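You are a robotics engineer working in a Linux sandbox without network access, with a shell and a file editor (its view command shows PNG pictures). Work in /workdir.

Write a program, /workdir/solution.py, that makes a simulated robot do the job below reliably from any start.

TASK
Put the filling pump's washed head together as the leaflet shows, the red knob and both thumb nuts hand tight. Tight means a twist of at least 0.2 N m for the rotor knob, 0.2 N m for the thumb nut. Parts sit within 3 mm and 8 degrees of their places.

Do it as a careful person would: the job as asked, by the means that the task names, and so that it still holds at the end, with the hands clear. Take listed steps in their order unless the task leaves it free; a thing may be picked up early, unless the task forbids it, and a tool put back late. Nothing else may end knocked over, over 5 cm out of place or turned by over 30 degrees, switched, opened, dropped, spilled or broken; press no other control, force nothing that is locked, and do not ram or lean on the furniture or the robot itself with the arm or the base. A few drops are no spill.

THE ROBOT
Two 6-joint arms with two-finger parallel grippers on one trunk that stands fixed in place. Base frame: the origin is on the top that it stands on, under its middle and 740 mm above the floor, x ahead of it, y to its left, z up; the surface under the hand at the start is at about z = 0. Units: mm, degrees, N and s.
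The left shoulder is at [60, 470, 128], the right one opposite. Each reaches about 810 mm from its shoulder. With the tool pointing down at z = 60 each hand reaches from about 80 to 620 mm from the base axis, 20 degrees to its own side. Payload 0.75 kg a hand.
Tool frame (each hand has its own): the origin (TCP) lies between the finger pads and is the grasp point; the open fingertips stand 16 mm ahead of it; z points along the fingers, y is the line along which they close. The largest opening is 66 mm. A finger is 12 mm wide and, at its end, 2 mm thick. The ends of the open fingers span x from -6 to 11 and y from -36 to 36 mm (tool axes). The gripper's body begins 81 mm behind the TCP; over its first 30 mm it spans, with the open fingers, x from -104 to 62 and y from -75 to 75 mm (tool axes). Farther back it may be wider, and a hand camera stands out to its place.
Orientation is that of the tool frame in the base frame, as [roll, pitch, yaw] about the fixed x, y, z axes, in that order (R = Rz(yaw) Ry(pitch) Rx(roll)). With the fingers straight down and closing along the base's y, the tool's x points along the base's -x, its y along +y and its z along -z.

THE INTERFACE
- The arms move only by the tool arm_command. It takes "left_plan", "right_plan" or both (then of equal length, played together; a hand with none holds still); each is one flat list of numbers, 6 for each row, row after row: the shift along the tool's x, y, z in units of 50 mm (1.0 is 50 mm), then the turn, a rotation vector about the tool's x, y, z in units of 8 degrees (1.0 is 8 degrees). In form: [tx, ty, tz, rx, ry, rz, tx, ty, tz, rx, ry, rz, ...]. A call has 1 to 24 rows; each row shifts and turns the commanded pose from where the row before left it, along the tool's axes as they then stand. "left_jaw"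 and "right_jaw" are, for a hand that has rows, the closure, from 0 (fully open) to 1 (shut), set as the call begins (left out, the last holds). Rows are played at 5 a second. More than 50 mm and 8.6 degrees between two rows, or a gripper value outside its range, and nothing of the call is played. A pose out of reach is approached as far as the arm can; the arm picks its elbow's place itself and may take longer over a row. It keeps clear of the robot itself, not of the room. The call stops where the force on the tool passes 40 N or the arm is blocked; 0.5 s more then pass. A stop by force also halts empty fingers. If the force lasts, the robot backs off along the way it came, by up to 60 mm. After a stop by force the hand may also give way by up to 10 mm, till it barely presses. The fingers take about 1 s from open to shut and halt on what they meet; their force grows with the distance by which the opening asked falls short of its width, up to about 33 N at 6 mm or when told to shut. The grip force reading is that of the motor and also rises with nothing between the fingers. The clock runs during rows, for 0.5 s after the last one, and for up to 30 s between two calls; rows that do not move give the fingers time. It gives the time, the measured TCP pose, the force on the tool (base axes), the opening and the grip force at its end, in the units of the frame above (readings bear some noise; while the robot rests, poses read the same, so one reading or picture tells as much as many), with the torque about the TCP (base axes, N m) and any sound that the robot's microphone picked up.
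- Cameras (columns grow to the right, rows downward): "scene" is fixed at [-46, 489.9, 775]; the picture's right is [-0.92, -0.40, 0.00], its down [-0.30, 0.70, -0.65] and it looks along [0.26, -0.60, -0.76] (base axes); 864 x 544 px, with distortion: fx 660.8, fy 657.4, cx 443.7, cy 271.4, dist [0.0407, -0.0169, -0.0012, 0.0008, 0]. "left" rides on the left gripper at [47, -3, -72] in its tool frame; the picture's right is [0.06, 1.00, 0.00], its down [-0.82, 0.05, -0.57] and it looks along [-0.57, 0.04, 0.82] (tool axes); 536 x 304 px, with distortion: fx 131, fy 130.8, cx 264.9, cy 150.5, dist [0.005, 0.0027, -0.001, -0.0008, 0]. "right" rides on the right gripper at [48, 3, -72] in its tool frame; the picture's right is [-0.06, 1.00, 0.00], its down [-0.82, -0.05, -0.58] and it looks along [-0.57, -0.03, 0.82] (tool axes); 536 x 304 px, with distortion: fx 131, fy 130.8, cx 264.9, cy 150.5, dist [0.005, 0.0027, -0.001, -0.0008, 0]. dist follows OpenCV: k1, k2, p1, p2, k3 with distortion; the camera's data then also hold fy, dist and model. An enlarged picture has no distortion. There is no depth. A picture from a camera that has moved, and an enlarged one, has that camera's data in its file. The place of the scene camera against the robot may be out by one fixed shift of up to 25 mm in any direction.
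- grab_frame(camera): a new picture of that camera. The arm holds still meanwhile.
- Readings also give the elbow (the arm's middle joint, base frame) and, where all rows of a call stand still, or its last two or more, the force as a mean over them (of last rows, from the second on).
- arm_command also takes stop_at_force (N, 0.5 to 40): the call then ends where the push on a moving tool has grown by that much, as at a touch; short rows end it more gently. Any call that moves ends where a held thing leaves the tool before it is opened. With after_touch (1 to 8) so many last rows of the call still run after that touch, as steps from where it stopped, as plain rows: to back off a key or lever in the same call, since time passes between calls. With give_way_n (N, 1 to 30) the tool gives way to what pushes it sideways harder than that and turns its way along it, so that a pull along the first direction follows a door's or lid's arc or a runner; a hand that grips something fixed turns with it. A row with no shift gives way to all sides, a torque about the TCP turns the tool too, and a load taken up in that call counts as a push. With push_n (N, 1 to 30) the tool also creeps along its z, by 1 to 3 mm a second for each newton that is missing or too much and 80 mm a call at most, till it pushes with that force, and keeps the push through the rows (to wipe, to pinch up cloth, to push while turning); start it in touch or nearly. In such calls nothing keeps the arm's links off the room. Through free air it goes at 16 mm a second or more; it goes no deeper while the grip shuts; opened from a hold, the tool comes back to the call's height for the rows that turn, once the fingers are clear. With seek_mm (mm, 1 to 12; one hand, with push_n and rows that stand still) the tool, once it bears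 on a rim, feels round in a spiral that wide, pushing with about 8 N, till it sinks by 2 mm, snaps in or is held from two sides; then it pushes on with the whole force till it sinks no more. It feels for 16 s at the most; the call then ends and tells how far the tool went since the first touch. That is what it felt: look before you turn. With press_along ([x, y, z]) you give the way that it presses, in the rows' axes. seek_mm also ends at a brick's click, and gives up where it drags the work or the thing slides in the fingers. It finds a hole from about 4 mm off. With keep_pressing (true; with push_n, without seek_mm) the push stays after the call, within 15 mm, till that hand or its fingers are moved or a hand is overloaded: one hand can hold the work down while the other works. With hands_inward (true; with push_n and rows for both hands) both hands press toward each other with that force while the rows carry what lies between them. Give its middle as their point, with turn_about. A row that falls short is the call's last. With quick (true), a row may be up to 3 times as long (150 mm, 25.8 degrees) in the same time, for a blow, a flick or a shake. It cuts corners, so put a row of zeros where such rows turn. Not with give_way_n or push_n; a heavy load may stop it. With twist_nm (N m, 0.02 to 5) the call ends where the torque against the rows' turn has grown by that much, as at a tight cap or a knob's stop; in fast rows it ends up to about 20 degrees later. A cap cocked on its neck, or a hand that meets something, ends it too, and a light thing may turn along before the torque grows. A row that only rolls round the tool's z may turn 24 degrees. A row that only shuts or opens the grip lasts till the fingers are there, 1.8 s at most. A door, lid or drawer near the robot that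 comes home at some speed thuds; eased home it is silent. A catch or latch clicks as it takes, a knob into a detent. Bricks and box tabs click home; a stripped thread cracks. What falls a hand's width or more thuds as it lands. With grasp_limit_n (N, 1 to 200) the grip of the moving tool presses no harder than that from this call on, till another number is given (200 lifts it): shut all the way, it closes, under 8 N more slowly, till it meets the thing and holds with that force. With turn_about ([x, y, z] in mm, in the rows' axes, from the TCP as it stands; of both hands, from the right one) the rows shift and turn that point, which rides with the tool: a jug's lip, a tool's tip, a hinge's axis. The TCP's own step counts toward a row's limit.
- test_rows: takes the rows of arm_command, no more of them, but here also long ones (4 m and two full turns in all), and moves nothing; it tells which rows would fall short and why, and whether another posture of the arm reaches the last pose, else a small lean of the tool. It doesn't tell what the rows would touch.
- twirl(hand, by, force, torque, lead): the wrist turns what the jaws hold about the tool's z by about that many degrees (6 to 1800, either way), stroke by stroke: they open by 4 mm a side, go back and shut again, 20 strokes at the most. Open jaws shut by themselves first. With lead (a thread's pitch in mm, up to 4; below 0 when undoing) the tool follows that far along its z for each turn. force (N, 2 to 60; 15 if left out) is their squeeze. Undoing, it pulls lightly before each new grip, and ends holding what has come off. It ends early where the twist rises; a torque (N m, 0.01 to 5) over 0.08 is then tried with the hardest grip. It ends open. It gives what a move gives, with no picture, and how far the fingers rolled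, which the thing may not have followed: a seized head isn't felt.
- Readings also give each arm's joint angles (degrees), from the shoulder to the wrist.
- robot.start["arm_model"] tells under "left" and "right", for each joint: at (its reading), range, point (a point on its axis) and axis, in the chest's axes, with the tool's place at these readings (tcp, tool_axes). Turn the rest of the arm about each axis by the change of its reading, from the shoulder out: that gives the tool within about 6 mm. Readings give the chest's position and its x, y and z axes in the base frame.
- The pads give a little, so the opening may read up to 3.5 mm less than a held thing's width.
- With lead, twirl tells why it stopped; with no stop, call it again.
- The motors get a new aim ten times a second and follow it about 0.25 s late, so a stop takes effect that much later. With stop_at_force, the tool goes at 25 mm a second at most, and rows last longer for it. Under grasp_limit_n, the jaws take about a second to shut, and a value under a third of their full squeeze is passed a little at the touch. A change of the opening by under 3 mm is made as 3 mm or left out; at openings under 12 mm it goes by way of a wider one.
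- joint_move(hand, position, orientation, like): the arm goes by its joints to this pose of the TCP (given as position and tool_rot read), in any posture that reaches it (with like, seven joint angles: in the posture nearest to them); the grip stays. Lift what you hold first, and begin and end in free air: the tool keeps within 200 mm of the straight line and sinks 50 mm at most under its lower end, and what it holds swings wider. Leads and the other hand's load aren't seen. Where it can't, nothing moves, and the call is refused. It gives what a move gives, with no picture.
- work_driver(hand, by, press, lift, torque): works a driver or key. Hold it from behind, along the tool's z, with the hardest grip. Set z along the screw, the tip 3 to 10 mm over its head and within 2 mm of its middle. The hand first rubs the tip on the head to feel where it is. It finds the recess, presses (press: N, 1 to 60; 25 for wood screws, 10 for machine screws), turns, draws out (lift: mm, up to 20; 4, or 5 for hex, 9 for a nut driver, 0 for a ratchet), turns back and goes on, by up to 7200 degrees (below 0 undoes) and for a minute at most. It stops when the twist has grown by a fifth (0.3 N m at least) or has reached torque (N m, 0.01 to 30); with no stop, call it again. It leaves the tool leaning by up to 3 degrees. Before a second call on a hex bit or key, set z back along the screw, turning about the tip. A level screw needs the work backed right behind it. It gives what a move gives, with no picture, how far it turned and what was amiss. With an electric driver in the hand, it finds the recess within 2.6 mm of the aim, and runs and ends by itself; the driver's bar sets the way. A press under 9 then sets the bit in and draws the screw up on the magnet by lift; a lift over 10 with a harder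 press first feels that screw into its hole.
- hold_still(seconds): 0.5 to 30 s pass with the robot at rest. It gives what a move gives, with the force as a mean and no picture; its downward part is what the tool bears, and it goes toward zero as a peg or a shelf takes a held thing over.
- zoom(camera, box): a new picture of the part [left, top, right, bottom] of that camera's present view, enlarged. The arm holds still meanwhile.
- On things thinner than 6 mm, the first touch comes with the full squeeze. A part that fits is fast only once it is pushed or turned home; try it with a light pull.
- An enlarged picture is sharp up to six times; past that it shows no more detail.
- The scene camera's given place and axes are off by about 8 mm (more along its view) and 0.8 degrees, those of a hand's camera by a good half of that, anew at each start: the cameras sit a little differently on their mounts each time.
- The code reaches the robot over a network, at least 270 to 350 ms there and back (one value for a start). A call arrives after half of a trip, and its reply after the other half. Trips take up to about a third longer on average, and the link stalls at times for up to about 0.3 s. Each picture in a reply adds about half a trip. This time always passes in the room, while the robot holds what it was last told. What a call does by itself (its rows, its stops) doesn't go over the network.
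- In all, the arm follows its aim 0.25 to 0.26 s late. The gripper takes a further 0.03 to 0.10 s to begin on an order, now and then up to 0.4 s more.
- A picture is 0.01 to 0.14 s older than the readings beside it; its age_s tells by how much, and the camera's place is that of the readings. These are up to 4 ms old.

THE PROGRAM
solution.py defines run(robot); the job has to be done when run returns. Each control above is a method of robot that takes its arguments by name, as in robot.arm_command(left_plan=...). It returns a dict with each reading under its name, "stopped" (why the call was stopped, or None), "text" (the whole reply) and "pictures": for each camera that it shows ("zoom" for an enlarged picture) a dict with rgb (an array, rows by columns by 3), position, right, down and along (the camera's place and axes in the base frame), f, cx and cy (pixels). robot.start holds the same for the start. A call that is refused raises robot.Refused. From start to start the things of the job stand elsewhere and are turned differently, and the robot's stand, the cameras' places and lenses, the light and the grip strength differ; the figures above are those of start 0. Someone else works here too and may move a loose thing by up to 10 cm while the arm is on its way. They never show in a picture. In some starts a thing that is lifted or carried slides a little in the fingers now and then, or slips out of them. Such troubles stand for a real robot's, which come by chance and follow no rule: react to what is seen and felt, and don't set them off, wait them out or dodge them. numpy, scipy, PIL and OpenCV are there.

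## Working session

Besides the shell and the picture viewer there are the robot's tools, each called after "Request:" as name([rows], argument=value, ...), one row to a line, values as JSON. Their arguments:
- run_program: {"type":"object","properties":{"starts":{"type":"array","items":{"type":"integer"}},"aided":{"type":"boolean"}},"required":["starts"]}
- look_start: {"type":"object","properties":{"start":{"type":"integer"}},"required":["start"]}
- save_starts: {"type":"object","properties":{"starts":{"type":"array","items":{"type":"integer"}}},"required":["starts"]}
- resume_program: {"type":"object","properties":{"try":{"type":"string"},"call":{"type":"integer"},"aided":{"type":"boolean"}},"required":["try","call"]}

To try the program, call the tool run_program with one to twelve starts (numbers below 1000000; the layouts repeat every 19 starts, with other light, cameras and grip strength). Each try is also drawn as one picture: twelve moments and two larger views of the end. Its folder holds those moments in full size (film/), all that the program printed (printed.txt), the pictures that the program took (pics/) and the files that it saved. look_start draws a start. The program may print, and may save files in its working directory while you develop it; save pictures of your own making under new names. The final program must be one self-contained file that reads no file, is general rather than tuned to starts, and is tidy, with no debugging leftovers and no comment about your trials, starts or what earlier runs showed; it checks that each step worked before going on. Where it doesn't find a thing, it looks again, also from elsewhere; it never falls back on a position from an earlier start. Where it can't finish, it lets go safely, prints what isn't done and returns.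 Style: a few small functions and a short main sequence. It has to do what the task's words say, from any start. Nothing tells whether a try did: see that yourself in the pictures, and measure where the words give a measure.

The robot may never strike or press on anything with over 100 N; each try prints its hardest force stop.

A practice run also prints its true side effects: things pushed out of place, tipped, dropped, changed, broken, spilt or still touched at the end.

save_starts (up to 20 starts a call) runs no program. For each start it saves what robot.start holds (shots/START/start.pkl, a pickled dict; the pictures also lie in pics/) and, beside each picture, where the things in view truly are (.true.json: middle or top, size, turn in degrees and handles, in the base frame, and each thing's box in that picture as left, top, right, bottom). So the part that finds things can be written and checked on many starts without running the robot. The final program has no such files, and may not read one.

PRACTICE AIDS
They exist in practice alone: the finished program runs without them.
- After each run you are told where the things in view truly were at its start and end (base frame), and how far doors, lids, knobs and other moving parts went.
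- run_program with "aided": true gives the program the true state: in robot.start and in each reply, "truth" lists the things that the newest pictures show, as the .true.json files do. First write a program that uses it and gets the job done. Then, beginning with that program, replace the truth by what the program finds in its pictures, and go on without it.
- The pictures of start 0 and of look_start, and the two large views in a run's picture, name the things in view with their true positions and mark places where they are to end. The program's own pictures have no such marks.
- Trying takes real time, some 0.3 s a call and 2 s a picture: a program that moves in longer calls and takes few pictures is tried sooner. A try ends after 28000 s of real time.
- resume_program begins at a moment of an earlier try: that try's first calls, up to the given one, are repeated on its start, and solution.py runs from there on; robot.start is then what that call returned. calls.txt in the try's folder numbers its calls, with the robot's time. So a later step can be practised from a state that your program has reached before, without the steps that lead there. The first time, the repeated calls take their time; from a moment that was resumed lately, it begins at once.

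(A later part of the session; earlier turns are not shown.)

```bash
cd /workdir; ls dev runs; wc -l dev/p*.py
```

```text
dev:
build.sh
dims.py
e1.py
e2.py
e3.py
e4.py
e5.py
e6.py
e7.py
errs.py
errs2.py
fing.py
geo.py
hand.py
hook.py
kin.py
lib0.py
main.py
mont.py
off.py
p1_geo.py
p2_arm.py
p3_parts.py
p4_find.py
p5_search.py
p6_plan.py
p7_cell.py
p8_work.py
pumpfit.py
sub.py
t1.py
t2.py
t3.py
t4.py
t5.py
t6.py
t7.py
t8.py

runs:
002_start0
003_start8
004_start18
004_start2
005_start14
005_start15
005_start18
005_start2
005_start4
005_start8
006_start14
006_start3
006_start9
007_start0
007_start1
007_start10
007_start11
007_start12
007_start17
007_start18
007_start2
007_start4
007_start5
007_start6
007_start8
008_start0
008_start3
009_start0
009_start3
010_start3
010_start6
011_start3
012_start3
013_start0
013_start2
  340 dev/p1_geo.py
  153 dev/p2_arm.py
   88 dev/p3_parts.py
   65 dev/p4_find.py
   43 dev/p5_search.py
  100 dev/p6_plan.py
   79 dev/p7_cell.py
  226 dev/p8_work.py
   27 dev/pumpfit.py
 1121 total
```

```bash
cd /workdir; cat dev/p1_geo.py dev/p2_arm.py
```

```text
"""Puts the filling pump's head together: rotor, four rollers, disc, knob, track, cover, two thumb nuts.

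Things are found by fitting the edges of simple solid models to enlarged pictures. Each arm is first
calibrated on its own fingers and on the pump. Poses are 4x4 matrices; units are mm and degrees.
"""
from contextlib import suppress
from dataclasses import dataclass, replace
from functools import lru_cache
from itertools import product

import cv2
import numpy as np
from numpy.lib.stride_tricks import sliding_window_view
from scipy.optimize import least_squares
from scipy.spatial.transform import Rotation

inv, norm = np.linalg.inv, np.linalg.norm
UP = np.array([0.0, 0.0, 1.0])


class Trouble(Exception):
    """A step that did not work."""


# ---------------------------------------------------------------- poses

def pose(at=(0, 0, 0), turn=(0, 0, 0)):
    """A pose from a place and a rotation vector."""
    T = np.eye(4)
    T[:3, :3] = cv2.Rodrigues(np.radians(np.array(turn, float)))[0]
    T[:3, 3] = at
    return T


def about(axis, angle):
    return pose(turn=np.eye(3)["xyz".index(axis)] * angle)


def turn_of(T):
    return np.degrees(cv2.Rodrigues(np.ascontiguousarray(T[:3, :3]))[0][:, 0])


def tilt_of(T):
    return np.degrees(np.arccos(np.clip(T[2, 2], -1, 1)))


def carry(T, points):
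    return np.asarray(points, float) @ T[:3, :3].T + T[:3, 3]


def moved(T, shift=(0, 0, 0), turn=(0, 0, 0), pivot=None):
    """T turned about a point (its own origin by default) and shifted, in the outer axes."""
    pivot = T[:3, 3] if pivot is None else np.asarray(pivot)
    return pose(pivot + shift, turn) @ pose(-pivot) @ T


def swing(a, b):
    """The shortest rotation vector that takes direction a to direction b."""
    axis = np.cross(a, b)
    return np.degrees(np.arctan2(norm(axis), a @ b)) * axis / (norm(axis) + 1e-12)


def wrap(angle, period=360):
    return (angle + period / 2) % period - period / 2


DOWN = about("y", 180)


# ---------------------------------------------------------------- solid models

def box(hx, hy, r=0.01, x=0, y=0, bevel=0):
    return (x, y, hx, hy, r, bevel)


def disc(r, x=0, y=0, bevel=0):
    return (x, y, r, r, r, bevel)


def outside(shape, p):
    """Signed distance of points from a rounded rectangle."""
    x, y, hx, hy, r, _ = shape
    a, b = np.abs(p[..., 0] - x) - hx + r, np.abs(p[..., 1] - y) - hy + r
    return np.hypot(np.maximum(a, 0), np.maximum(b, 0)) + np.minimum(np.maximum(a, b), 0) - r


def section(loops, p, under_top=9.0):
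    """Signed distance of points from an outline with holes, whose top edges may be bevelled."""
    d = outside(loops[0], p) + np.maximum(loops[0][5] - under_top, 0)
    for hole in loops[1:]:
        d = np.maximum(d, np.maximum(hole[5] - under_top, 0) - outside(hole, p))
    return d


def rim(shape, step):
    """Points round a rounded rectangle, and the outward normals there."""
    x, y, hx, hy, r, _ = shape
    a = (np.arange(4)[:, None] + np.linspace(0, 1, 17)).ravel() * np.pi / 2
    n = np.c_[np.cos(a), np.sin(a)]
    p = np.repeat([[1, 1], [-1, 1], [-1, -1], [1, -1]], 17, 0) * [hx - r, hy - r] + r * n + [x, y]
    ring = np.c_[p, n][np.arange(69) % 68]
    s = np.r_[0, np.cumsum(norm(np.diff(ring[:, :2], axis=0), axis=1))]
    count = max(16, round(s[-1] / step))
    out = np.stack([np.interp((np.arange(count) + 0.5) * s[-1] / count, s, c) for c in ring.T], 1)
    return out[:, :2], out[:, 2:]


class Model:
    """A thing made of upright prisms, each given as (bottom, top, outline, holes...)."""

    def __init__(self, solids, step=1.5):
        self.solids, self.walls, rims = solids, [], []
        for z0, z1, *loops in solids:
            for k, shape in enumerate(loops):
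                p, n = rim(shape, step)
                keep = np.abs(section(loops, p)) < 0.1
                p, n, bevel = p[keep], n[keep], shape[5]
                for z, out in [(z0, 0), (z1 - bevel, 0)] + [(z1, bevel if k else -bevel)] * (bevel > 0):
                    rims.append(np.c_[p + out * n, np.full(len(p), z), -n[:, 1], n[:, 0], np.zeros(len(p))])
            if z1 - z0 > 3:
                heights = np.linspace(z0 + 0.7, z1 - 0.7 - loops[0][5], int((z1 - z0) / step) + 1)
                self.walls.append((loops[0], heights))
        self.rims = np.vstack(rims)
        self.points = self.rims[:, :3]
        self.middle = (self.points.min(0) + self.points.max(0)) / 2
        self.radius = norm(self.points - self.middle, axis=1).max()

    def distance(self, p):
        """Roughly how far points lie outside the thing."""
        return np.min([np.maximum(section(loops, p), np.maximum(z0 - p[..., 2], p[..., 2] - z1))
                       for z0, z1, *loops in self.solids], 0)

    def edges(self, eye):
        """Points and directions of the rims, and of the walls' outlines as seen from eye."""
        out = [self.rims]
        for (x, y, hx, hy, r, _), z in self.walls:
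            corners = np.array([[1, 1], [-1, 1], [-1, -1], [1, -1]]) * [hx - r, hy - r] + [x, y]
            if r > 0.9:
                d = eye[:2] - corners
                toward = np.arctan2(d[:, 1], d[:, 0])
                off = wrap(toward - toward[0], 2 * np.pi)
                ends = [off.argmin(), off.argmax()]
                a = toward[ends] + np.arccos(np.minimum(r / (norm(d[ends], axis=1) + 1e-9), 1)) * [1, -1]
                corners = corners[ends] + r * np.c_[np.cos(a), np.sin(a)]
            line = np.zeros((len(corners), len(z), 6))
            line[..., :2], line[..., 2], line[..., 5] = corners[:, None], z, 1
            out.append(line.reshape(-1, 6))
        return np.vstack(out)

    def hides(self, points, eye):
        """Which of the points the thing hides from eye (all in its own frame)."""
        hidden = np.zeros(len(points), bool)
        ray = eye - points
        ray = ray / norm(ray, axis=1)[:, None] + 1e-9
        for z0, z1, *loops in self.solids:
            x, y, hx, hy = loops[0][:4]
            a, b = ([x - hx, y - hy, z0] - points) / ray, ([x + hx, y + hy, z1] - points) / ray
            enter, leave = np.maximum(np.minimum(a, b).max(1), 0.3), np.maximum(a, b).min(1)
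            i = np.flatnonzero((leave > enter + 0.05) & ~hidden)
            if len(i):
                t = enter[i, None] + (leave - enter)[i, None] * np.linspace(0.02, 0.98, 9)
                p = points[i, None] + t[..., None] * ray[i, None]
                hidden[i] = (section(loops, p, z1 - p[..., 2]) < -0.12).any(1)
        return hidden


class Group:
    """Several models, each at its own pose, that are fitted as one."""

    def __init__(self, members):
        self.members = members
        self.points = np.vstack([carry(X, model.points) for model, X in members])
        self.middle = (self.points.min(0) + self.points.max(0)) / 2

    def edges(self, eye):
        parts = [(model.edges(carry(inv(X), eye)), X) for model, X in self.members]
        return np.vstack([np.c_[carry(X, e[:, :3]), e[:, 3:] @ X[:3, :3].T] for e, X in parts])

    def hides(self, points, eye):
        return np.any([model.hides(carry(inv(X), points), carry(inv(X), eye)) for model, X in self.members], 0)


class Fingers:
    """The outline of both fingers as the hand's camera sees it, in the tool's frame."""
    OUTLINE = np.array([[18, 125, -35], [18, 25.2, -35], [15.2, 18.25, -20], [8.5, 1.6, 16], [8.5, 0, 16],
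                        [-1.4, 0, 16], [-14.6, 3.6, -20], [-33, 8.6, -70], [-33, 125, -70]])
    middle = np.array([0, 0, 16])

    def __init__(self, gap):
        self.outlines = [(self.OUTLINE + [0, gap / 2, 0]) * [1, side, 1] for side in (1, -1)]

    def edges(self, eye):
        t = np.linspace(0.05, 0.95, 20)[:, None]
        return np.vstack([np.c_[a + t * (b - a), np.tile((b - a) / norm(b - a), (len(t), 1))]
                          for line in self.outlines for a, b in line[[[2, 3], [4, 5], [5, 6]]]])

    def hides(self, points, eye):
        return np.zeros(len(points), bool)


# ---------------------------------------------------------------- fitting models to pictures

FAINT = 0.012  # the change of log brightness per pixel at which an edge begins to count


def sample(image, pixels, mode=cv2.INTER_LINEAR):
    return cv2.remap(image, pixels.astype(np.float32), None, mode)


def camera_of(picture):
    T = pose(picture["position"])
    T[:3, :3] = Rotation.from_matrix(np.array([picture[k] for k in ("right", "down", "along")]).T).as_matrix()
    return T


class View:
    """An enlarged picture, with the pose of its camera."""

    def __init__(self, picture, camera):
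        self.rgb, self.camera, self.maps = picture["rgb"], camera, {}
        self.f, self.centre = picture["f"], np.array([picture["cx"], picture["cy"]])
        self.tone = cv2.GaussianBlur(np.log(self.rgb.astype(np.float32) + 30), (0, 0), 0.8)
        self.free = np.zeros(self.rgb.shape[:2], np.uint8)
        self.free[3:-3, 3:-3] = 1

    def pixel(self, points):
        p = (points - self.camera[:3, 3]) @ self.camera[:3, :3]
        return self.f * p[..., :2] / np.maximum(p[..., 2:], 1) + self.centre

    def scale(self, point):
        """Pixels to the millimetre at that point."""
        return self.f / max((point - self.camera[:3, 3]) @ self.camera[:3, 2], 1)

    def ground(self, pixel, z):
        """Where the ray through a pixel meets the height z."""
        ray = self.camera[:3, :3] @ np.r_[(pixel - self.centre) / self.f, 1]
        return self.camera[:3, 3] + ray * (z - self.camera[2, 3]) / min(ray[2], -1e-3)

    def shows(self, points):
        return sample(self.free, self.pixel(points).reshape(1, -1, 2), cv2.INTER_NEAREST)[0] > 0

    def blank(self, outline):
        corners = [np.int32(self.pixel(outline))]
        cv2.polylines(cv2.fillPoly(self.free, corners, 0), corners, True, 0, 9)

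    def in_sight(self, points, blockers):
        """The numbers of the points that nothing hides."""
        i = np.flatnonzero(self.shows(points))
        for model, X in blockers:
            i = i[~model.hides(carry(inv(X), points[i]), carry(inv(X), self.camera[:3, 3]))]
        return i

    def contour(self, model, X, blockers=()):
        """The edge points of a thing at X that should be in sight, with their pixels and normals."""
        edges = model.edges(carry(inv(X), self.camera[:3, 3]))
        P = carry(X, edges[:, :3])
        i = self.in_sight(P, [(model, X), *blockers])
        cells = self.pixel(P[i]) // max(self.scale(carry(X, model.middle)), 2)
        i = i[np.unique(cells @ [1, 9999], return_index=True)[1]]
        uv = self.pixel(P[i])
        along = self.pixel(P[i] + edges[i, 3:] @ X[:3, :3].T * 0.1) - uv
        return edges[i, :3], uv, along[:, ::-1] * [1, -1] / (norm(along, axis=1)[:, None] + 1e-9)

    def peaks(self, uv, n, reach):
        """Offset and weight of each edge met within reach pixels across each contour point."""
        line = uv[:, None] + np.arange(-reach - 2, reach + 3)[:, None] * n[:, None]
        tone = sum(sample(self.tone, line + k * n[:, None, ::-1] * [1, -1]) for k in (-1.5, 0, 1.5)) / 3
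        slope = norm(tone[:, 2:] - tone[:, :-2], axis=2) / 2 * sample(self.free, line[:, 1:-1], cv2.INTER_NEAREST)
        a, b, c = slope[:, :-2], slope[:, 1:-1], slope[:, 2:]
        at = np.arange(-reach, reach + 1) + np.clip((c - a) / (2 * (2 * b - a - c) + 1e-9), -0.5, 0.5)
        return at, ((b >= a) & (b > c)) * b ** 2 / (b ** 2 + (2 * FAINT) ** 2)

    def edge_maps(self, shrink):
        """The picture's edges sorted into 12 directions, at a smaller scale and spread out a little."""
        if shrink not in self.maps:
            small = cv2.resize(self.tone, None, fx=1 / shrink, fy=1 / shrink, interpolation=cv2.INTER_AREA)
            gx, gy = (cv2.Scharr(small, cv2.CV_32F, *d) / 32 for d in ((1, 0), (0, 1)))
            xx, yy, xy = (gx * gx).sum(2), (gy * gy).sum(2), (gx * gy).sum(2)
            angle, power = np.arctan2(2 * xy, xx - yy), xx + yy
            power = power / (power + 0.5 * cv2.blur(power, (7, 7)) + FAINT ** 2)
            power *= cv2.resize(self.free, power.shape[::-1], interpolation=cv2.INTER_NEAREST)
            maps = np.stack([power * np.exp(5 * (np.cos(angle - k * np.pi / 6) - 1)) for k in range(12)])
            self.maps[shrink] = np.float32([cv2.GaussianBlur(m, (0, 0), 0.8) for m in maps - maps.mean(0)])
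        return self.maps[shrink]


def refine(view, model, X, blockers, slack, reach):
    """Fit a thing's edges to the picture, within about slack (shift, height, tilt, yaw) of X.

    Gives its pose and the share of its edges that agree with the picture."""
    prior, total = 1 / np.repeat(slack, [2, 1, 2, 1]) ** 2, np.zeros(6)
    for width in reach:
        P, uv, n = view.contour(model, X, blockers)
        if len(P) < 15:
            return X, 0.0
        at, weight = view.peaks(uv, n, width + 1)
        middle = carry(X, model.middle)
        J = np.stack([((view.pixel(carry(moved(X, d[:3], d[3:], middle), P)) - uv) * n).sum(1) / 0.05
                      for d in np.eye(6) * 0.05], 1)
        step, rows = np.zeros(6), np.arange(len(P))
        for sigma in np.geomspace(width * 0.6, max(width * 0.2, 0.7), 5):
            w = weight * np.exp(-0.5 * ((at - (J @ step)[:, None]) / sigma) ** 2)
            best = w.argmax(1)
            w = w[rows, best]
            A = J.T * w / (4 * sigma ** 2)
            step = np.linalg.solve(A @ J + np.diag(prior), A @ at[rows, best] - prior * total)
        X, total = moved(X, step[:3], step[3:], middle), total + step
    return X, w.sum() / (len(w) + 5)


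def match(view, model, guesses, reach, grain=0.7, blockers=(), slack=(8, 8, 8, 8), keep=4):
    """Slide each guess over the picture by up to reach mm and refine the likeliest. Gives the fits, best first."""
    scale = np.median([view.scale(carry(X, model.middle)) for X in guesses])
    shrink = int(np.clip(round(scale * grain), 1, 12))
    r = min(int(reach * scale / shrink) + 1, 60)
    padded = np.pad(view.edge_maps(shrink), ((0, 0), (r, r + 1), (r, r + 1)))
    windows, found = sliding_window_view(padded, (2 * r + 1, 2 * r + 1), (1, 2)), []
    for X in guesses:
        _, uv, n = view.contour(model, X, blockers)
        if len(uv) < 15:
            continue
        u, v = ((uv + 0.5) / shrink).astype(int).T
        k = np.round(np.arctan2(n[:, 1], n[:, 0]) * 12 / np.pi).astype(int) % 12
        score, middle = windows[k, v, u].sum(0) / (len(k) + 20), carry(X, model.middle)
        for _ in range(2):
            _, top, _, at = cv2.minMaxLoc(score)
            cv2.circle(score, at, 4, -1, -1)
            found.append((top, X, middle, (np.array(at) - r) * shrink))
    fits = []
    for _, X, middle, slide in sorted(found, key=lambda f: -f[0])[:keep]:
        X = moved(X, view.ground(view.pixel(middle) + slide, middle[2]) - middle)
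        fits.append(refine(view, model, X, blockers, slack, (3 * shrink + 2, 2 * shrink + 1, 4, 3)))
    return sorted(fits, key=lambda f: -f[1]) or [(guesses[0], 0.0)]


def spread(X, shifts=(0,), heights=(0,), yaws=(0,), pivot=None):
    """Guesses round the pose X."""
    return [moved(X, (x, y, z), UP * yaw, pivot) for x, y, z, yaw in product(shifts, shifts, heights, yaws)]


# ---------------------------------------------------------------- the arms

UPPER_ARM, FOREARM, HAND = 305.9, 300.0, 199.7
JOINT_RANGE = np.array([[-170, -88, 14, -150, 18, -168], [170, 80, 164, 150, 123, 168]])
LAG = np.array([0.14, 0.6, 0.45, 0.15, 0.25, 0.14])  # how far a joint's command has to lead before it follows
TRAVEL_HEIGHT = 200


def forward(shoulder, q):
    """The tool's pose at these angles of waist, shoulder, elbow, forearm roll, wrist pitch and wrist roll."""
    T = pose(shoulder, UP * q[0]) @ about("y", q[1]) @ pose(UP * UPPER_ARM, (0, q[2], 0))
    return T @ pose(UP * FOREARM, UP * q[3]) @ about("y", q[4]) @ about("z", q[5]) @ pose(UP * HAND)


def joints(shoulder, T, least_bend=0):
    """The joint angles for a pose of the tool; where it is out of reach, the elbow keeps the least bend."""
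    x, y, z = T[:3, 3] - HAND * T[:3, 2] - shoulder
    cosine = (x * x + y * y + z * z - UPPER_ARM ** 2 - FOREARM ** 2) / (2 * UPPER_ARM * FOREARM)
    elbow = np.arccos(min(cosine, np.cos(np.radians(least_bend))))
    lift = np.arctan2(np.hypot(x, y), z) - np.arctan2(FOREARM * np.sin(elbow), UPPER_ARM + FOREARM * np.cos(elbow))
    q = np.degrees([np.arctan2(y, x), lift, elbow])
    W = (about("z", q[0]) @ about("y", q[1] + q[2])).T @ T
    return np.r_[q, np.degrees([np.arctan2(W[1, 2], W[0, 2]), np.arccos(W[2, 2]), np.arctan2(W[2, 1], -W[2, 0])])]


class Arm:
    """One arm with its hand and camera. Its poses are true ones: the joints' zero errors are taken out."""

    def __init__(self, robot, side):
        self.robot, self.side, self.sign = robot, side, 1 if side == "left" else -1
        self.shoulder = np.array([60, 470 * self.sign, 128])
        self.note(robot.start)
        self.zero_error, self.aim, self.lag = np.zeros(6), self.reading, np.array([-LAG, LAG])
        self.lens = robot.start["pictures"][side]
        given = inv(self.tool) @ camera_of(self.lens)
        self.given_mount = moved(given, np.array([47.5, -2.7 * self.sign, -71]) - given[:3, 3])
        self.camera_bias = self.lens["position"] - (self.tool @ self.given_mount)[:3, 3]
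        self.mount = self.given_mount

    def note(self, reply):
        T = pose(reply[self.side + "_position"])
        T[:3, :3] = Rotation.from_euler("xyz", reply[self.side + "_tool_rot"], degrees=True).as_matrix()
        self.reading, self.gap = joints(self.shoulder, T), reply[self.side + "_finger_gap"]
        self.reply = reply

    @property
    def tool(self):
        return forward(self.shoulder, self.reading + self.zero_error)

    def command(self, rows, gap=None, **options):
        if gap is not None:
            options[self.side + "_jaw"] = float(np.clip(1 - gap / 66, 0, 1))
        for i in range(0, len(rows), 24):
            self.note(self.robot.arm_command(**{self.side + "_plan": np.ravel(rows[i:i + 24]).tolist()}, **options))
            if self.reply["stopped"]:
                self.aim = self.reading
                raise Trouble(self.reply["stopped"])

    def relax(self):
        """Set the commanded pose to the present one, so that it is known again."""
        now = {key: self.reply[f"{self.side}_{name}"] for key, name in
               (("position", "position"), ("orientation", "tool_rot"), ("like", "joint angles"))}
        self.aim = self.reading
        self.note(self.robot.joint_move(hand=self.side, **now))

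    def sag(self, q):
        """How far the arm's weight takes the joints past their command."""
        reach = UPPER_ARM * np.sin(np.radians(q[1])) + FOREARM * np.sin(np.radians(q[1] + q[2]))
        return np.array([0, (reach - 200) / 320, 0.5, 0, 0, 0])

    def move(self, *poses, step=45, gap=None):
        """Go through these poses by the joints, step mm to a row, with each joint led by its lag."""
        q, last, rows = self.reading, forward(self.shoulder, self.aim), []
        for T in poses:
            least_bend = JOINT_RANGE[0, 2] + 10 * (T is not poses[-1])
            goal = np.clip(joints(self.shoulder, T, least_bend), *JOINT_RANGE) - self.zero_error
            way = np.clip((goal - q) / 0.12, -1, 1)
            lead = self.lag.mean(0) + way * np.diff(self.lag, axis=0)[0] / 2
            for count in range(1, 200):
                aims = [a + lead - self.sag(a) for a in np.linspace(q, goal, count + 1)[1:]]
                path = [last] + [forward(self.shoulder, a) for a in aims]
                steps = np.array([np.r_[S[:3, 3] / 50, turn_of(S) / 8] for S in inv(path[:-1]) @ path[1:]])
                if norm(steps[:, :3], axis=1).max() * 50 < min(step + 12, 49) and norm(steps[:, 3:], axis=1).max() < 1.05:
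                    break
            rows += list(steps)
            start, q, last, self.aim = q, goal, path[-1], aims[-1]
        self.command(rows, gap)
        went = np.array([start - self.reading, self.reading - start]) > 0.2
        seen = np.clip(self.aim - self.reading + self.sag(self.reading), -2 * LAG - 0.1, 2 * LAG + 0.1)
        self.lag += 0.4 * went * (seen - self.lag)

    def settle(self, T, across, along, tries):
        """Go to a pose close by, and again until the hand has really got there."""
        for _ in range(tries):
            miss = (self.tool - T)[:3, 3]
            if norm(miss[:2]) < across and abs(miss[2]) < along and norm(turn_of(inv(T) @ self.tool)) < 0.8:
                break
            self.move(T, step=6)

    def near(self, T):
        return norm((self.tool - T)[:3, 3]) < 25 and norm(turn_of(inv(T) @ self.tool)) < 25

    def travel(self, T, gap=None):
        """Go up, across and down to a pose, the last stretch slowly."""
        if not self.near(T):
            high = [moved(P, UP * max(TRAVEL_HEIGHT - P[2, 3], 0)) for P in (self.tool, T)]
            self.move(*high, moved(T, UP * np.clip(TRAVEL_HEIGHT - T[2, 3], 0, 12)), gap=gap)
            if T[2, 3] >= TRAVEL_HEIGHT:
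                return
        self.move(T, step=6, gap=gap)

    def rise(self, by):
        self.move(moved(self.tool, UP * 12), moved(self.tool, UP * by), step=10)

    def park(self):
        spot = pose((300, 400 * self.sign, TRAVEL_HEIGHT)) @ DOWN
        if not self.near(spot):
            self.travel(spot)

    def grip(self, gap):
        self.command(np.zeros((5, 6)), gap)

    def look(self, points, margin=10):
        """An enlarged picture that takes in these points, with the fingers blanked out."""
        p = carry(inv(self.tool @ self.mount), points)
        depth = np.maximum(p[:, 2:], 20)
        uv = self.lens["f"] * p[:, :2] / depth + [self.lens["cx"], self.lens["cy"]]
        size, pad = np.array(self.lens["rgb"].shape[1::-1]), self.lens["f"] * margin / depth
        low, high = np.clip([(uv - pad).min(0), (uv + pad).max(0)], 0, size)
        half = size / 2 * np.clip(((high - low) / size).max(), 1 / 6, 0.6)
        centre = np.clip((low + high) / 2, half, size - half)
        corners = np.r_[centre - half, centre + half].round().astype(int).tolist()
        picture = self.robot.zoom(camera=self.side, box=corners)["pictures"]["zoom"]
        self.reading = joints(self.shoulder, moved(camera_of(picture), -self.camera_bias) @ inv(self.given_mount))
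        view = View(picture, self.tool @ self.mount)
        if self.mount is not self.given_mount:
            for outline in Fingers(self.gap).outlines:
                view.blank(carry(self.tool, outline))
        return view

    def find_fingers(self):
        """Find where the camera really sits on the hand."""
        for yaw in (30, -30, 60):
            view = self.look(carry(self.tool, [[5, 45, 16], [5, -45, 16], [-14, 0, -20]]), 12)
            guesses = spread(self.tool, (-12, -4, 4, 12), range(-18, 19, 3))
            X, score = match(view, Fingers(self.gap), guesses, 6, 1.0, slack=(20, 20, 0.3, 0.3), keep=10)[0]
            if score > 0.75:
                self.mount = inv(X) @ view.camera
                return
            self.move(pose((220, 260 * self.sign, 260), UP * yaw) @ DOWN)
        raise Trouble(f"the {self.side} camera doesn't show the fingers")
```

```bash
cd /workdir; cat dev/p3_parts.py dev/p4_find.py dev/p5_search.py dev/p6_plan.py
```

```text
# ---------------------------------------------------------------- the things

@dataclass(eq=False)
class Kind:
    name: str
    model: Model
    tint: tuple         # logs of red and of blue over green, and of its least brightness over the picture's
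    rests: list         # the turns in which it may lie about
    width: float        # between the fingers
    hold: tuple         # the point of it that is gripped
    depth: float        # how far the fingertips reach past that point
    grips: tuple        # the turns of the hand about it in which it can be gripped
    fits: tuple         # the turns in which it fits
    entry: float        # height of its underside where it meets its guides
    seat: float         # and where it is home
    screwed: bool = False


@dataclass(eq=False)
class Thing:
    kind: Kind
    pose: np.ndarray
    score: float = 1.0

    @property
    def solid(self):
        return self.kind.model, self.pose

    @property
    def middle(self):
        return carry(self.pose, self.kind.model.middle)

    @property
    def points(self):
        return carry(self.pose, self.kind.model.points)

    @property
    def bottom(self):
        return self.points[:, 2].min()

    def overlaps(self, other):
        return norm(self.middle - other.middle) < 0.65 * max(self.kind.model.radius, other.kind.model.radius) + 6


def rests(yaws, tilts=(0,)):
    return [about("z", yaw) @ about("x", tilt) for tilt in tilts for yaw in yaws]


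PINS = [(18.5, 0), (0, 18.5), (-18.5, 0), (0, -18.5)]
STUDS = [(50, 6), (-50, 6)]
DECK = 62.5  # height of the pump's top; the pump's frame lies under its shaft, with y to its back
ANY, QUARTERS = tuple(range(0, 360, 15)), (0, 90, 180, 270)
TEAL, RED, ORANGE = (-0.72, 0, -2), (0.75, -0.08, -2), (0.2, -0.33, -1)
WHITE, STEEL, BLACK = (0.04, -0.07, 0), (0.02, -0.04, -0.5), (0, 0, -3)

BODY = Model([(0, DECK - 1, box(84, 79, 5))], 6)
POSTS = Model([(DECK, 64.1, disc(13.6)), (64.1, 97.3, box(5.7, 5.7)), (97.3, 115.4, disc(3.95, bevel=1))]
              + [(DECK, 124, disc(4, x, y, 1)) for x, y in STUDS])
PUMP = Group([(BODY, pose()), (Model(POSTS.solids, 3), pose())])
BOARD = Model([(0, 6, box(105, 95, 8))] + [(6, 16, disc(3, -60, y)) for y in (-67.5, -22.5, 22.5, 67.5)], 5)

ROTOR = Kind(
    "rotor", Model([(0, 11.5, disc(27), box(6.5, 6.5))] + [(11.5, 39, disc(3, x, y, 1.2)) for x, y in PINS]),
    TEAL, rests(ANY[:6]), 54, (0, 0, 6), 3, ANY, QUARTERS, 115.4, 64.1)
ROLLER = Kind(
    "roller", Model([(0, 19.8, disc(8.5), disc(3.4, bevel=1))], 1),
    WHITE, rests([0]) + rests(ANY[:12], [90]), 17, (0, 0, 10), 4, ANY, ANY, 103.1, 75.6)
DISC = Kind(
    "disc", Model([(0, 8.9, disc(27), disc(4.4), *[disc(3.4, x, y) for x, y in PINS])]),
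    TEAL, rests(ANY[:6]), 54, (0, 0, 5), 3, ANY, QUARTERS, 115.4, 97.3)
KNOB = Kind(
    "knob", Model([(0, 5, disc(7.8), disc(4.3)), (5, 20, disc(13), disc(4.3))], 1),
    RED, rests([0]) + rests(ANY, [90]), 26, (0, 0, 11), 5, ANY, ANY, 115.4, 106.2, screwed=True)
TRACK = Kind(
    "track", Model([(0, 45.5, box(62, 28, 6, y=18), disc(30.5), *[disc(4.6, x, y) for x, y in STUDS]),
                    (12, 44.6, box(10.5, 10.9, 1, y=56.8))], 2),
    BLACK, rests(range(0, 360, 8)), 21, (0, 61.5, 33), 7, (90, 270), (0,), 124, DECK)
COVER = Kind(
    "cover", Model([(0, 4.5, box(62, 41, 8.3, y=5), disc(16.5), *[disc(4.7, x, y) for x, y in STUDS]),
                    (4.5, 24, box(17.5, 6.6, 1.5, y=33))], 2),
    ORANGE, rests(range(0, 360, 8)), 35, (0, 33, 14), 5, (90, 270), (0,), 124, 108)
NUT = Kind(
    "thumb nut", Model([(0, 5, disc(9), disc(4.3)), (5, 14, disc(12.8), disc(4.3))], 1),
    STEEL, rests([0]) + rests(ANY[::3], [22, 44]), 25.6, (0, 0, 9), 5.5, ANY, ANY, 124, 112.5, screwed=True)
SEQUENCE = [ROTOR, ROLLER, ROLLER, ROLLER, ROLLER, DISC, KNOB, TRACK, COVER, NUT, NUT]
KINDS = [TRACK, COVER, DISC, ROTOR, KNOB, NUT, ROLLER]  # the easiest to tell come first


# ---------------------------------------------------------------- finding the pump

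def locate_pump(robot):
    """Likely poses of the pump, from the scene camera."""
    height, width = robot.start["pictures"]["scene"]["rgb"].shape[:2]
    picture = robot.zoom(camera="scene", box=[0, 0, width, height])["pictures"]["zoom"]
    view = View(picture, camera_of(picture))
    guesses = [pose((x, y, 0), UP * yaw) for x, y, yaw in product((160, 260, 360), (-100, 0, 100), range(0, 360, 6))]
    return match(view, PUMP, guesses, 60, grain=2.5, slack=(15, 15, 1.5, 1.5), keep=8)


def viewpoint(arm, point, back, lean=0, side=0, roll=0):
    """A pose of the hand that looks at a point from back mm away, leaning toward the arm's own shoulder."""
    x, y, _ = point - arm.shoulder
    heading = np.degrees(np.arctan2(y, x)) + side
    return pose(point, UP * heading) @ about("y", -lean) @ about("z", roll - side) @ DOWN @ pose(-UP * back)


def solve_zero_errors(arms, sightings, pump):
    """Set the arms' zero errors so that all sightings agree on one level pump. Gives the pump's pose."""
    def placed(x):
        return pose((x[0], x[1], 0), UP * x[2])

    def misfit(x):
        errors = dict(zip(arms, x[3:].reshape(-1, 6)))
        misses = [inv(placed(x)) @ forward(arm.shoulder, q + errors[arm]) @ seen for arm, q, seen in sightings]
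        return np.r_[np.ravel([np.r_[(carry(M, UP * 95) - UP * 95) / 0.4, turn_of(M) / 0.2] for M in misses]), x[3:] / 2]

    start = np.r_[pump[:2, 3], np.degrees(np.arctan2(pump[1, 0], pump[0, 0])), *[arm.zero_error for arm in arms]]
    x = least_squares(misfit, start, loss="soft_l1").x
    for arm, error in zip(arms, x[3:].reshape(-1, 6)):
        arm.zero_error = error
    return placed(x)


def sight_pump(arm, pump, rough):
    """The pump's pose as the hand's camera sees it, or None."""
    view = arm.look(carry(pump, POSTS.points), 35 if rough else 15)
    if rough:
        guesses = spread(pump, (-30, -10, 10, 30), (-10, 10), (-4, 4, 176, 184), carry(pump, (0, 3, 0)))
    else:
        guesses = spread(pump, (-7, 7), (-6, 0, 6), (-2, 2))
    X, score = match(view, POSTS, guesses, 12, grain=1.5, slack=(15, 15, 8, 8), keep=10)[0]
    return X if score > 0.55 else None


def calibrate(arms, pump):
    """Look at the pump from several sides with each arm. Gives its pose."""
    sightings = []
    for arm in arms:
        count = 0
        for stance in [(110, 25, 0, 0), (90, 28, 45, 80), (220, 45, 0, 0), (90, 28, -45, -80), (130, 35, 20, -40)]:
            arm.travel(viewpoint(arm, carry(pump, UP * 90), *stance))
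            seen = sight_pump(arm, pump, rough=count == 0)
            if seen is not None:
                sightings.append((arm, arm.reading, inv(arm.tool) @ seen))
                pump, count = solve_zero_errors(arms, sightings, seen), count + 1
            if count == 4:
                break
        arm.park()
        if count < 2:
            raise Trouble("the pump wasn't found")
    return pump


# ---------------------------------------------------------------- finding the parts

def tinted(view, kind):
    """Which pixels have the colour of that kind of part."""
    green = view.tone[..., 1]
    hue = view.tone[..., [0, 2]] - green[..., None]
    return (norm(hue - kind.tint[:2], axis=2) < 0.22) & (green > np.median(green) + kind.tint[2])


def share_tinted(view, mask, thing):
    """How much of a thing's picture has its colour."""
    patch = np.zeros(mask.shape, np.uint8)
    cv2.fillConvexPoly(patch, cv2.convexHull(np.int32(view.pixel(thing.points))), 1)
    return mask[patch > 0].sum() / (patch.sum() + 1)


def search(view, kind, spots, reach, blockers):
    """The parts of a kind that rest within reach mm of these spots."""
    model, mask, found = kind.model, tinted(view, kind), []
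    turns = [moved(T, -np.r_[carry(T, model.middle)[:2], carry(T, model.points)[:, 2].min()]) for T in kind.rests]
    for spot in spots:
        (u, v), r = view.pixel(spot).astype(int), int(view.scale(spot) * (reach + model.radius))
        if not view.shows(spot)[0] or mask[max(v - r, 0):v + r, max(u - r, 0):u + r].sum() < 100:
            continue
        for X, score in match(view, model, [moved(T, spot) for T in turns], reach, 0.9, slack=(5, 5, 15, 15), keep=8):
            thing = Thing(kind, X, score)
            shown = len(view.in_sight(thing.points, blockers)) / len(model.points)
            if abs(thing.bottom - spot[2]) < 12 and shown > 0.65 and share_tinted(view, mask, thing) > 0.3:
                found.append(Thing(kind, X, score * (0.8 + 0.2 * shown)))
    return found


def sift(found, known, wanted):
    """The known things, and the best of the new finds that don't stand in them or in one another."""
    things = list(known)
    for kind in KINDS:
        finds = sorted((t for t in found if t.kind is kind and t.score > 0.5), key=lambda t: -t.score)
        for thing in finds:
            if sum(t.kind is kind for t in things) < wanted.count(kind) and not any(thing.overlaps(other) for other in things):
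                things.append(thing)
    return things


# ---------------------------------------------------------------- choosing a grasp

FINGER = np.array([[-81, -33, 25, 8, 42], [-50, -25, 21, 6, 42], [-35, -20, 18, 5, 25], [16, -1.4, 8.5, 0, 1.6]])
HOUSING = np.array([p for x, y, z in [((-35, 30), (-75, 75), (-125, -81)), ((-104, -35), (-23, 23), (-140, -81)),
                                      ((30, 64), (-12, 12), (-95, -66))]
                    for p in product(np.linspace(*x, 4), np.linspace(*y, 5), z)])
STANDS = Model([(0, 500, disc(50))] + [(0, h, disc(r, 60, y)) for h, r in ((20, 108), (140, 75)) for y in (470, -470)], 50)
WALL = Model([(0, 282, box(5, 600))], 100)
SPARE = 10  # how much wider than a part the fingers open
HOVER = 12  # how far over its guides a part is lined up


@lru_cache
def hand_points(gap):
    """Points all over the hand, and the room that each should have."""
    points = [HOUSING]
    for z in (16, 12, 8, 3, -3, -10, -18, -26, -35, -43, -50, -65, -81):
        x0, x1, y0, y1 = (np.interp(z, FINGER[:, 0], c) for c in FINGER.T[1:])
        points += [list(product(np.linspace(x0, x1, 4), (side * (y0 + gap / 2), side * (y1 + gap / 2)), [z]))
                   for side in (1, -1)]
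    points = np.vstack(points)
    return points, 2.5 + 0.08 * (16 - points[:, 2])


def crowding(points, room, obstacles):
    """A cost for points that come too near the table or other things."""
    gaps = [points[:, 2] + 0.5]
    for model, X in obstacles:
        if norm(points - carry(X, model.middle), axis=1).min() < model.radius + 10:
            gaps.append(model.distance(carry(inv(X), points)) + (0.5 if model is BOARD else 0))
    return sum(max((room - gap).max(), 0) ** 2 for gap in gaps)


def awkwardness(arm, T, rise, gap, obstacles):
    """A cost for having the hand at T, with this opening, and lifting it by rise mm."""
    cost = (tilt_of(T @ DOWN) / 30) ** 2
    if T[2, 2] > -0.3:
        return np.inf
    for P in (T, moved(T, UP * rise)):
        q = joints(arm.shoulder, P)
        spare = np.minimum(q - JOINT_RANGE[0], JOINT_RANGE[1] - q)
        if spare.min() < 0:
            return np.inf
        cost += np.maximum(1 - spare / [10, 10, 26, 30, 10, 25], 0) ** 2 @ [3, 3, 7, 3, 3, 3] + (q[3] / 90) ** 2
    points, room = hand_points(gap)
    return cost + crowding(carry(T, points), room, obstacles)


@dataclass
class Grasp:
    tool: np.ndarray    # the tool's pose in the part's frame
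    lean: float         # the angle between the fingers and the part's axis
    width: float


def grasps(kind):
    pad = pose((0 if kind.screwed else -3, 0, kind.depth - 16))
    leans = (0, 10, 20, 30) + tuple(range(40, 111, 10)) * (kind.fits is ANY) + (4,) * kind.screwed
    return [Grasp(pose(kind.hold, UP * yaw) @ about("y", lean) @ DOWN @ pad, abs(lean), kind.width)
            for yaw in kind.grips for lean in sorted({*leans, *np.negative(leans)})]


def alike(thing):
    """The poses that a part's present one can't be told from; a round part gets a level y axis."""
    kind, X = thing.kind, thing.pose
    if kind.fits is not ANY or tilt_of(X) < 8:
        return [X]
    X = X @ about("z", np.degrees(np.arctan2(X[2, 1], X[2, 0])))
    flipped = moved(X, turn=X[:3, 1] * 180, pivot=thing.middle)
    return [X, flipped] if kind is ROLLER and tilt_of(X) > 60 else [X]


@dataclass
class Plan:
    cost: float
    arm: Arm = None
    start: np.ndarray = None
    grasp: Grasp = None
    goal: np.ndarray = None
    final: bool = False


def best_plan(arms, thing, goals, rise, lean_cost, obstacles):
    """The best way to take a part to one of the goals (each a cost and a pose), which it meets from rise mm above."""
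    picks = [Plan(awkwardness(arm, X @ grasp.tool, 25, grasp.width + SPARE, obstacles + [thing.solid])
                  + lean_cost(grasp.lean) - 0.7 * arm.near(moved(X @ grasp.tool, UP * 30)), arm, X, grasp)
             for arm, X, grasp in product(arms, alike(thing), grasps(thing.kind)) if lean_cost(grasp.lean) < np.inf]
    best, known = Plan(np.inf), {}
    for pick in sorted(picks, key=lambda p: p.cost):
        for cost, goal in goals:
            if pick.cost + cost < best.cost:
                T = goal @ pick.grasp.tool
                key = (pick.arm, *np.round(T.ravel(), 2))
                if key not in known:
                    known[key] = awkwardness(pick.arm, T, rise, pick.grasp.width + 6, obstacles)
                if pick.cost + cost + known[key] < best.cost:
                    best = replace(pick, cost=pick.cost + cost + known[key], goal=goal)
    return best
```

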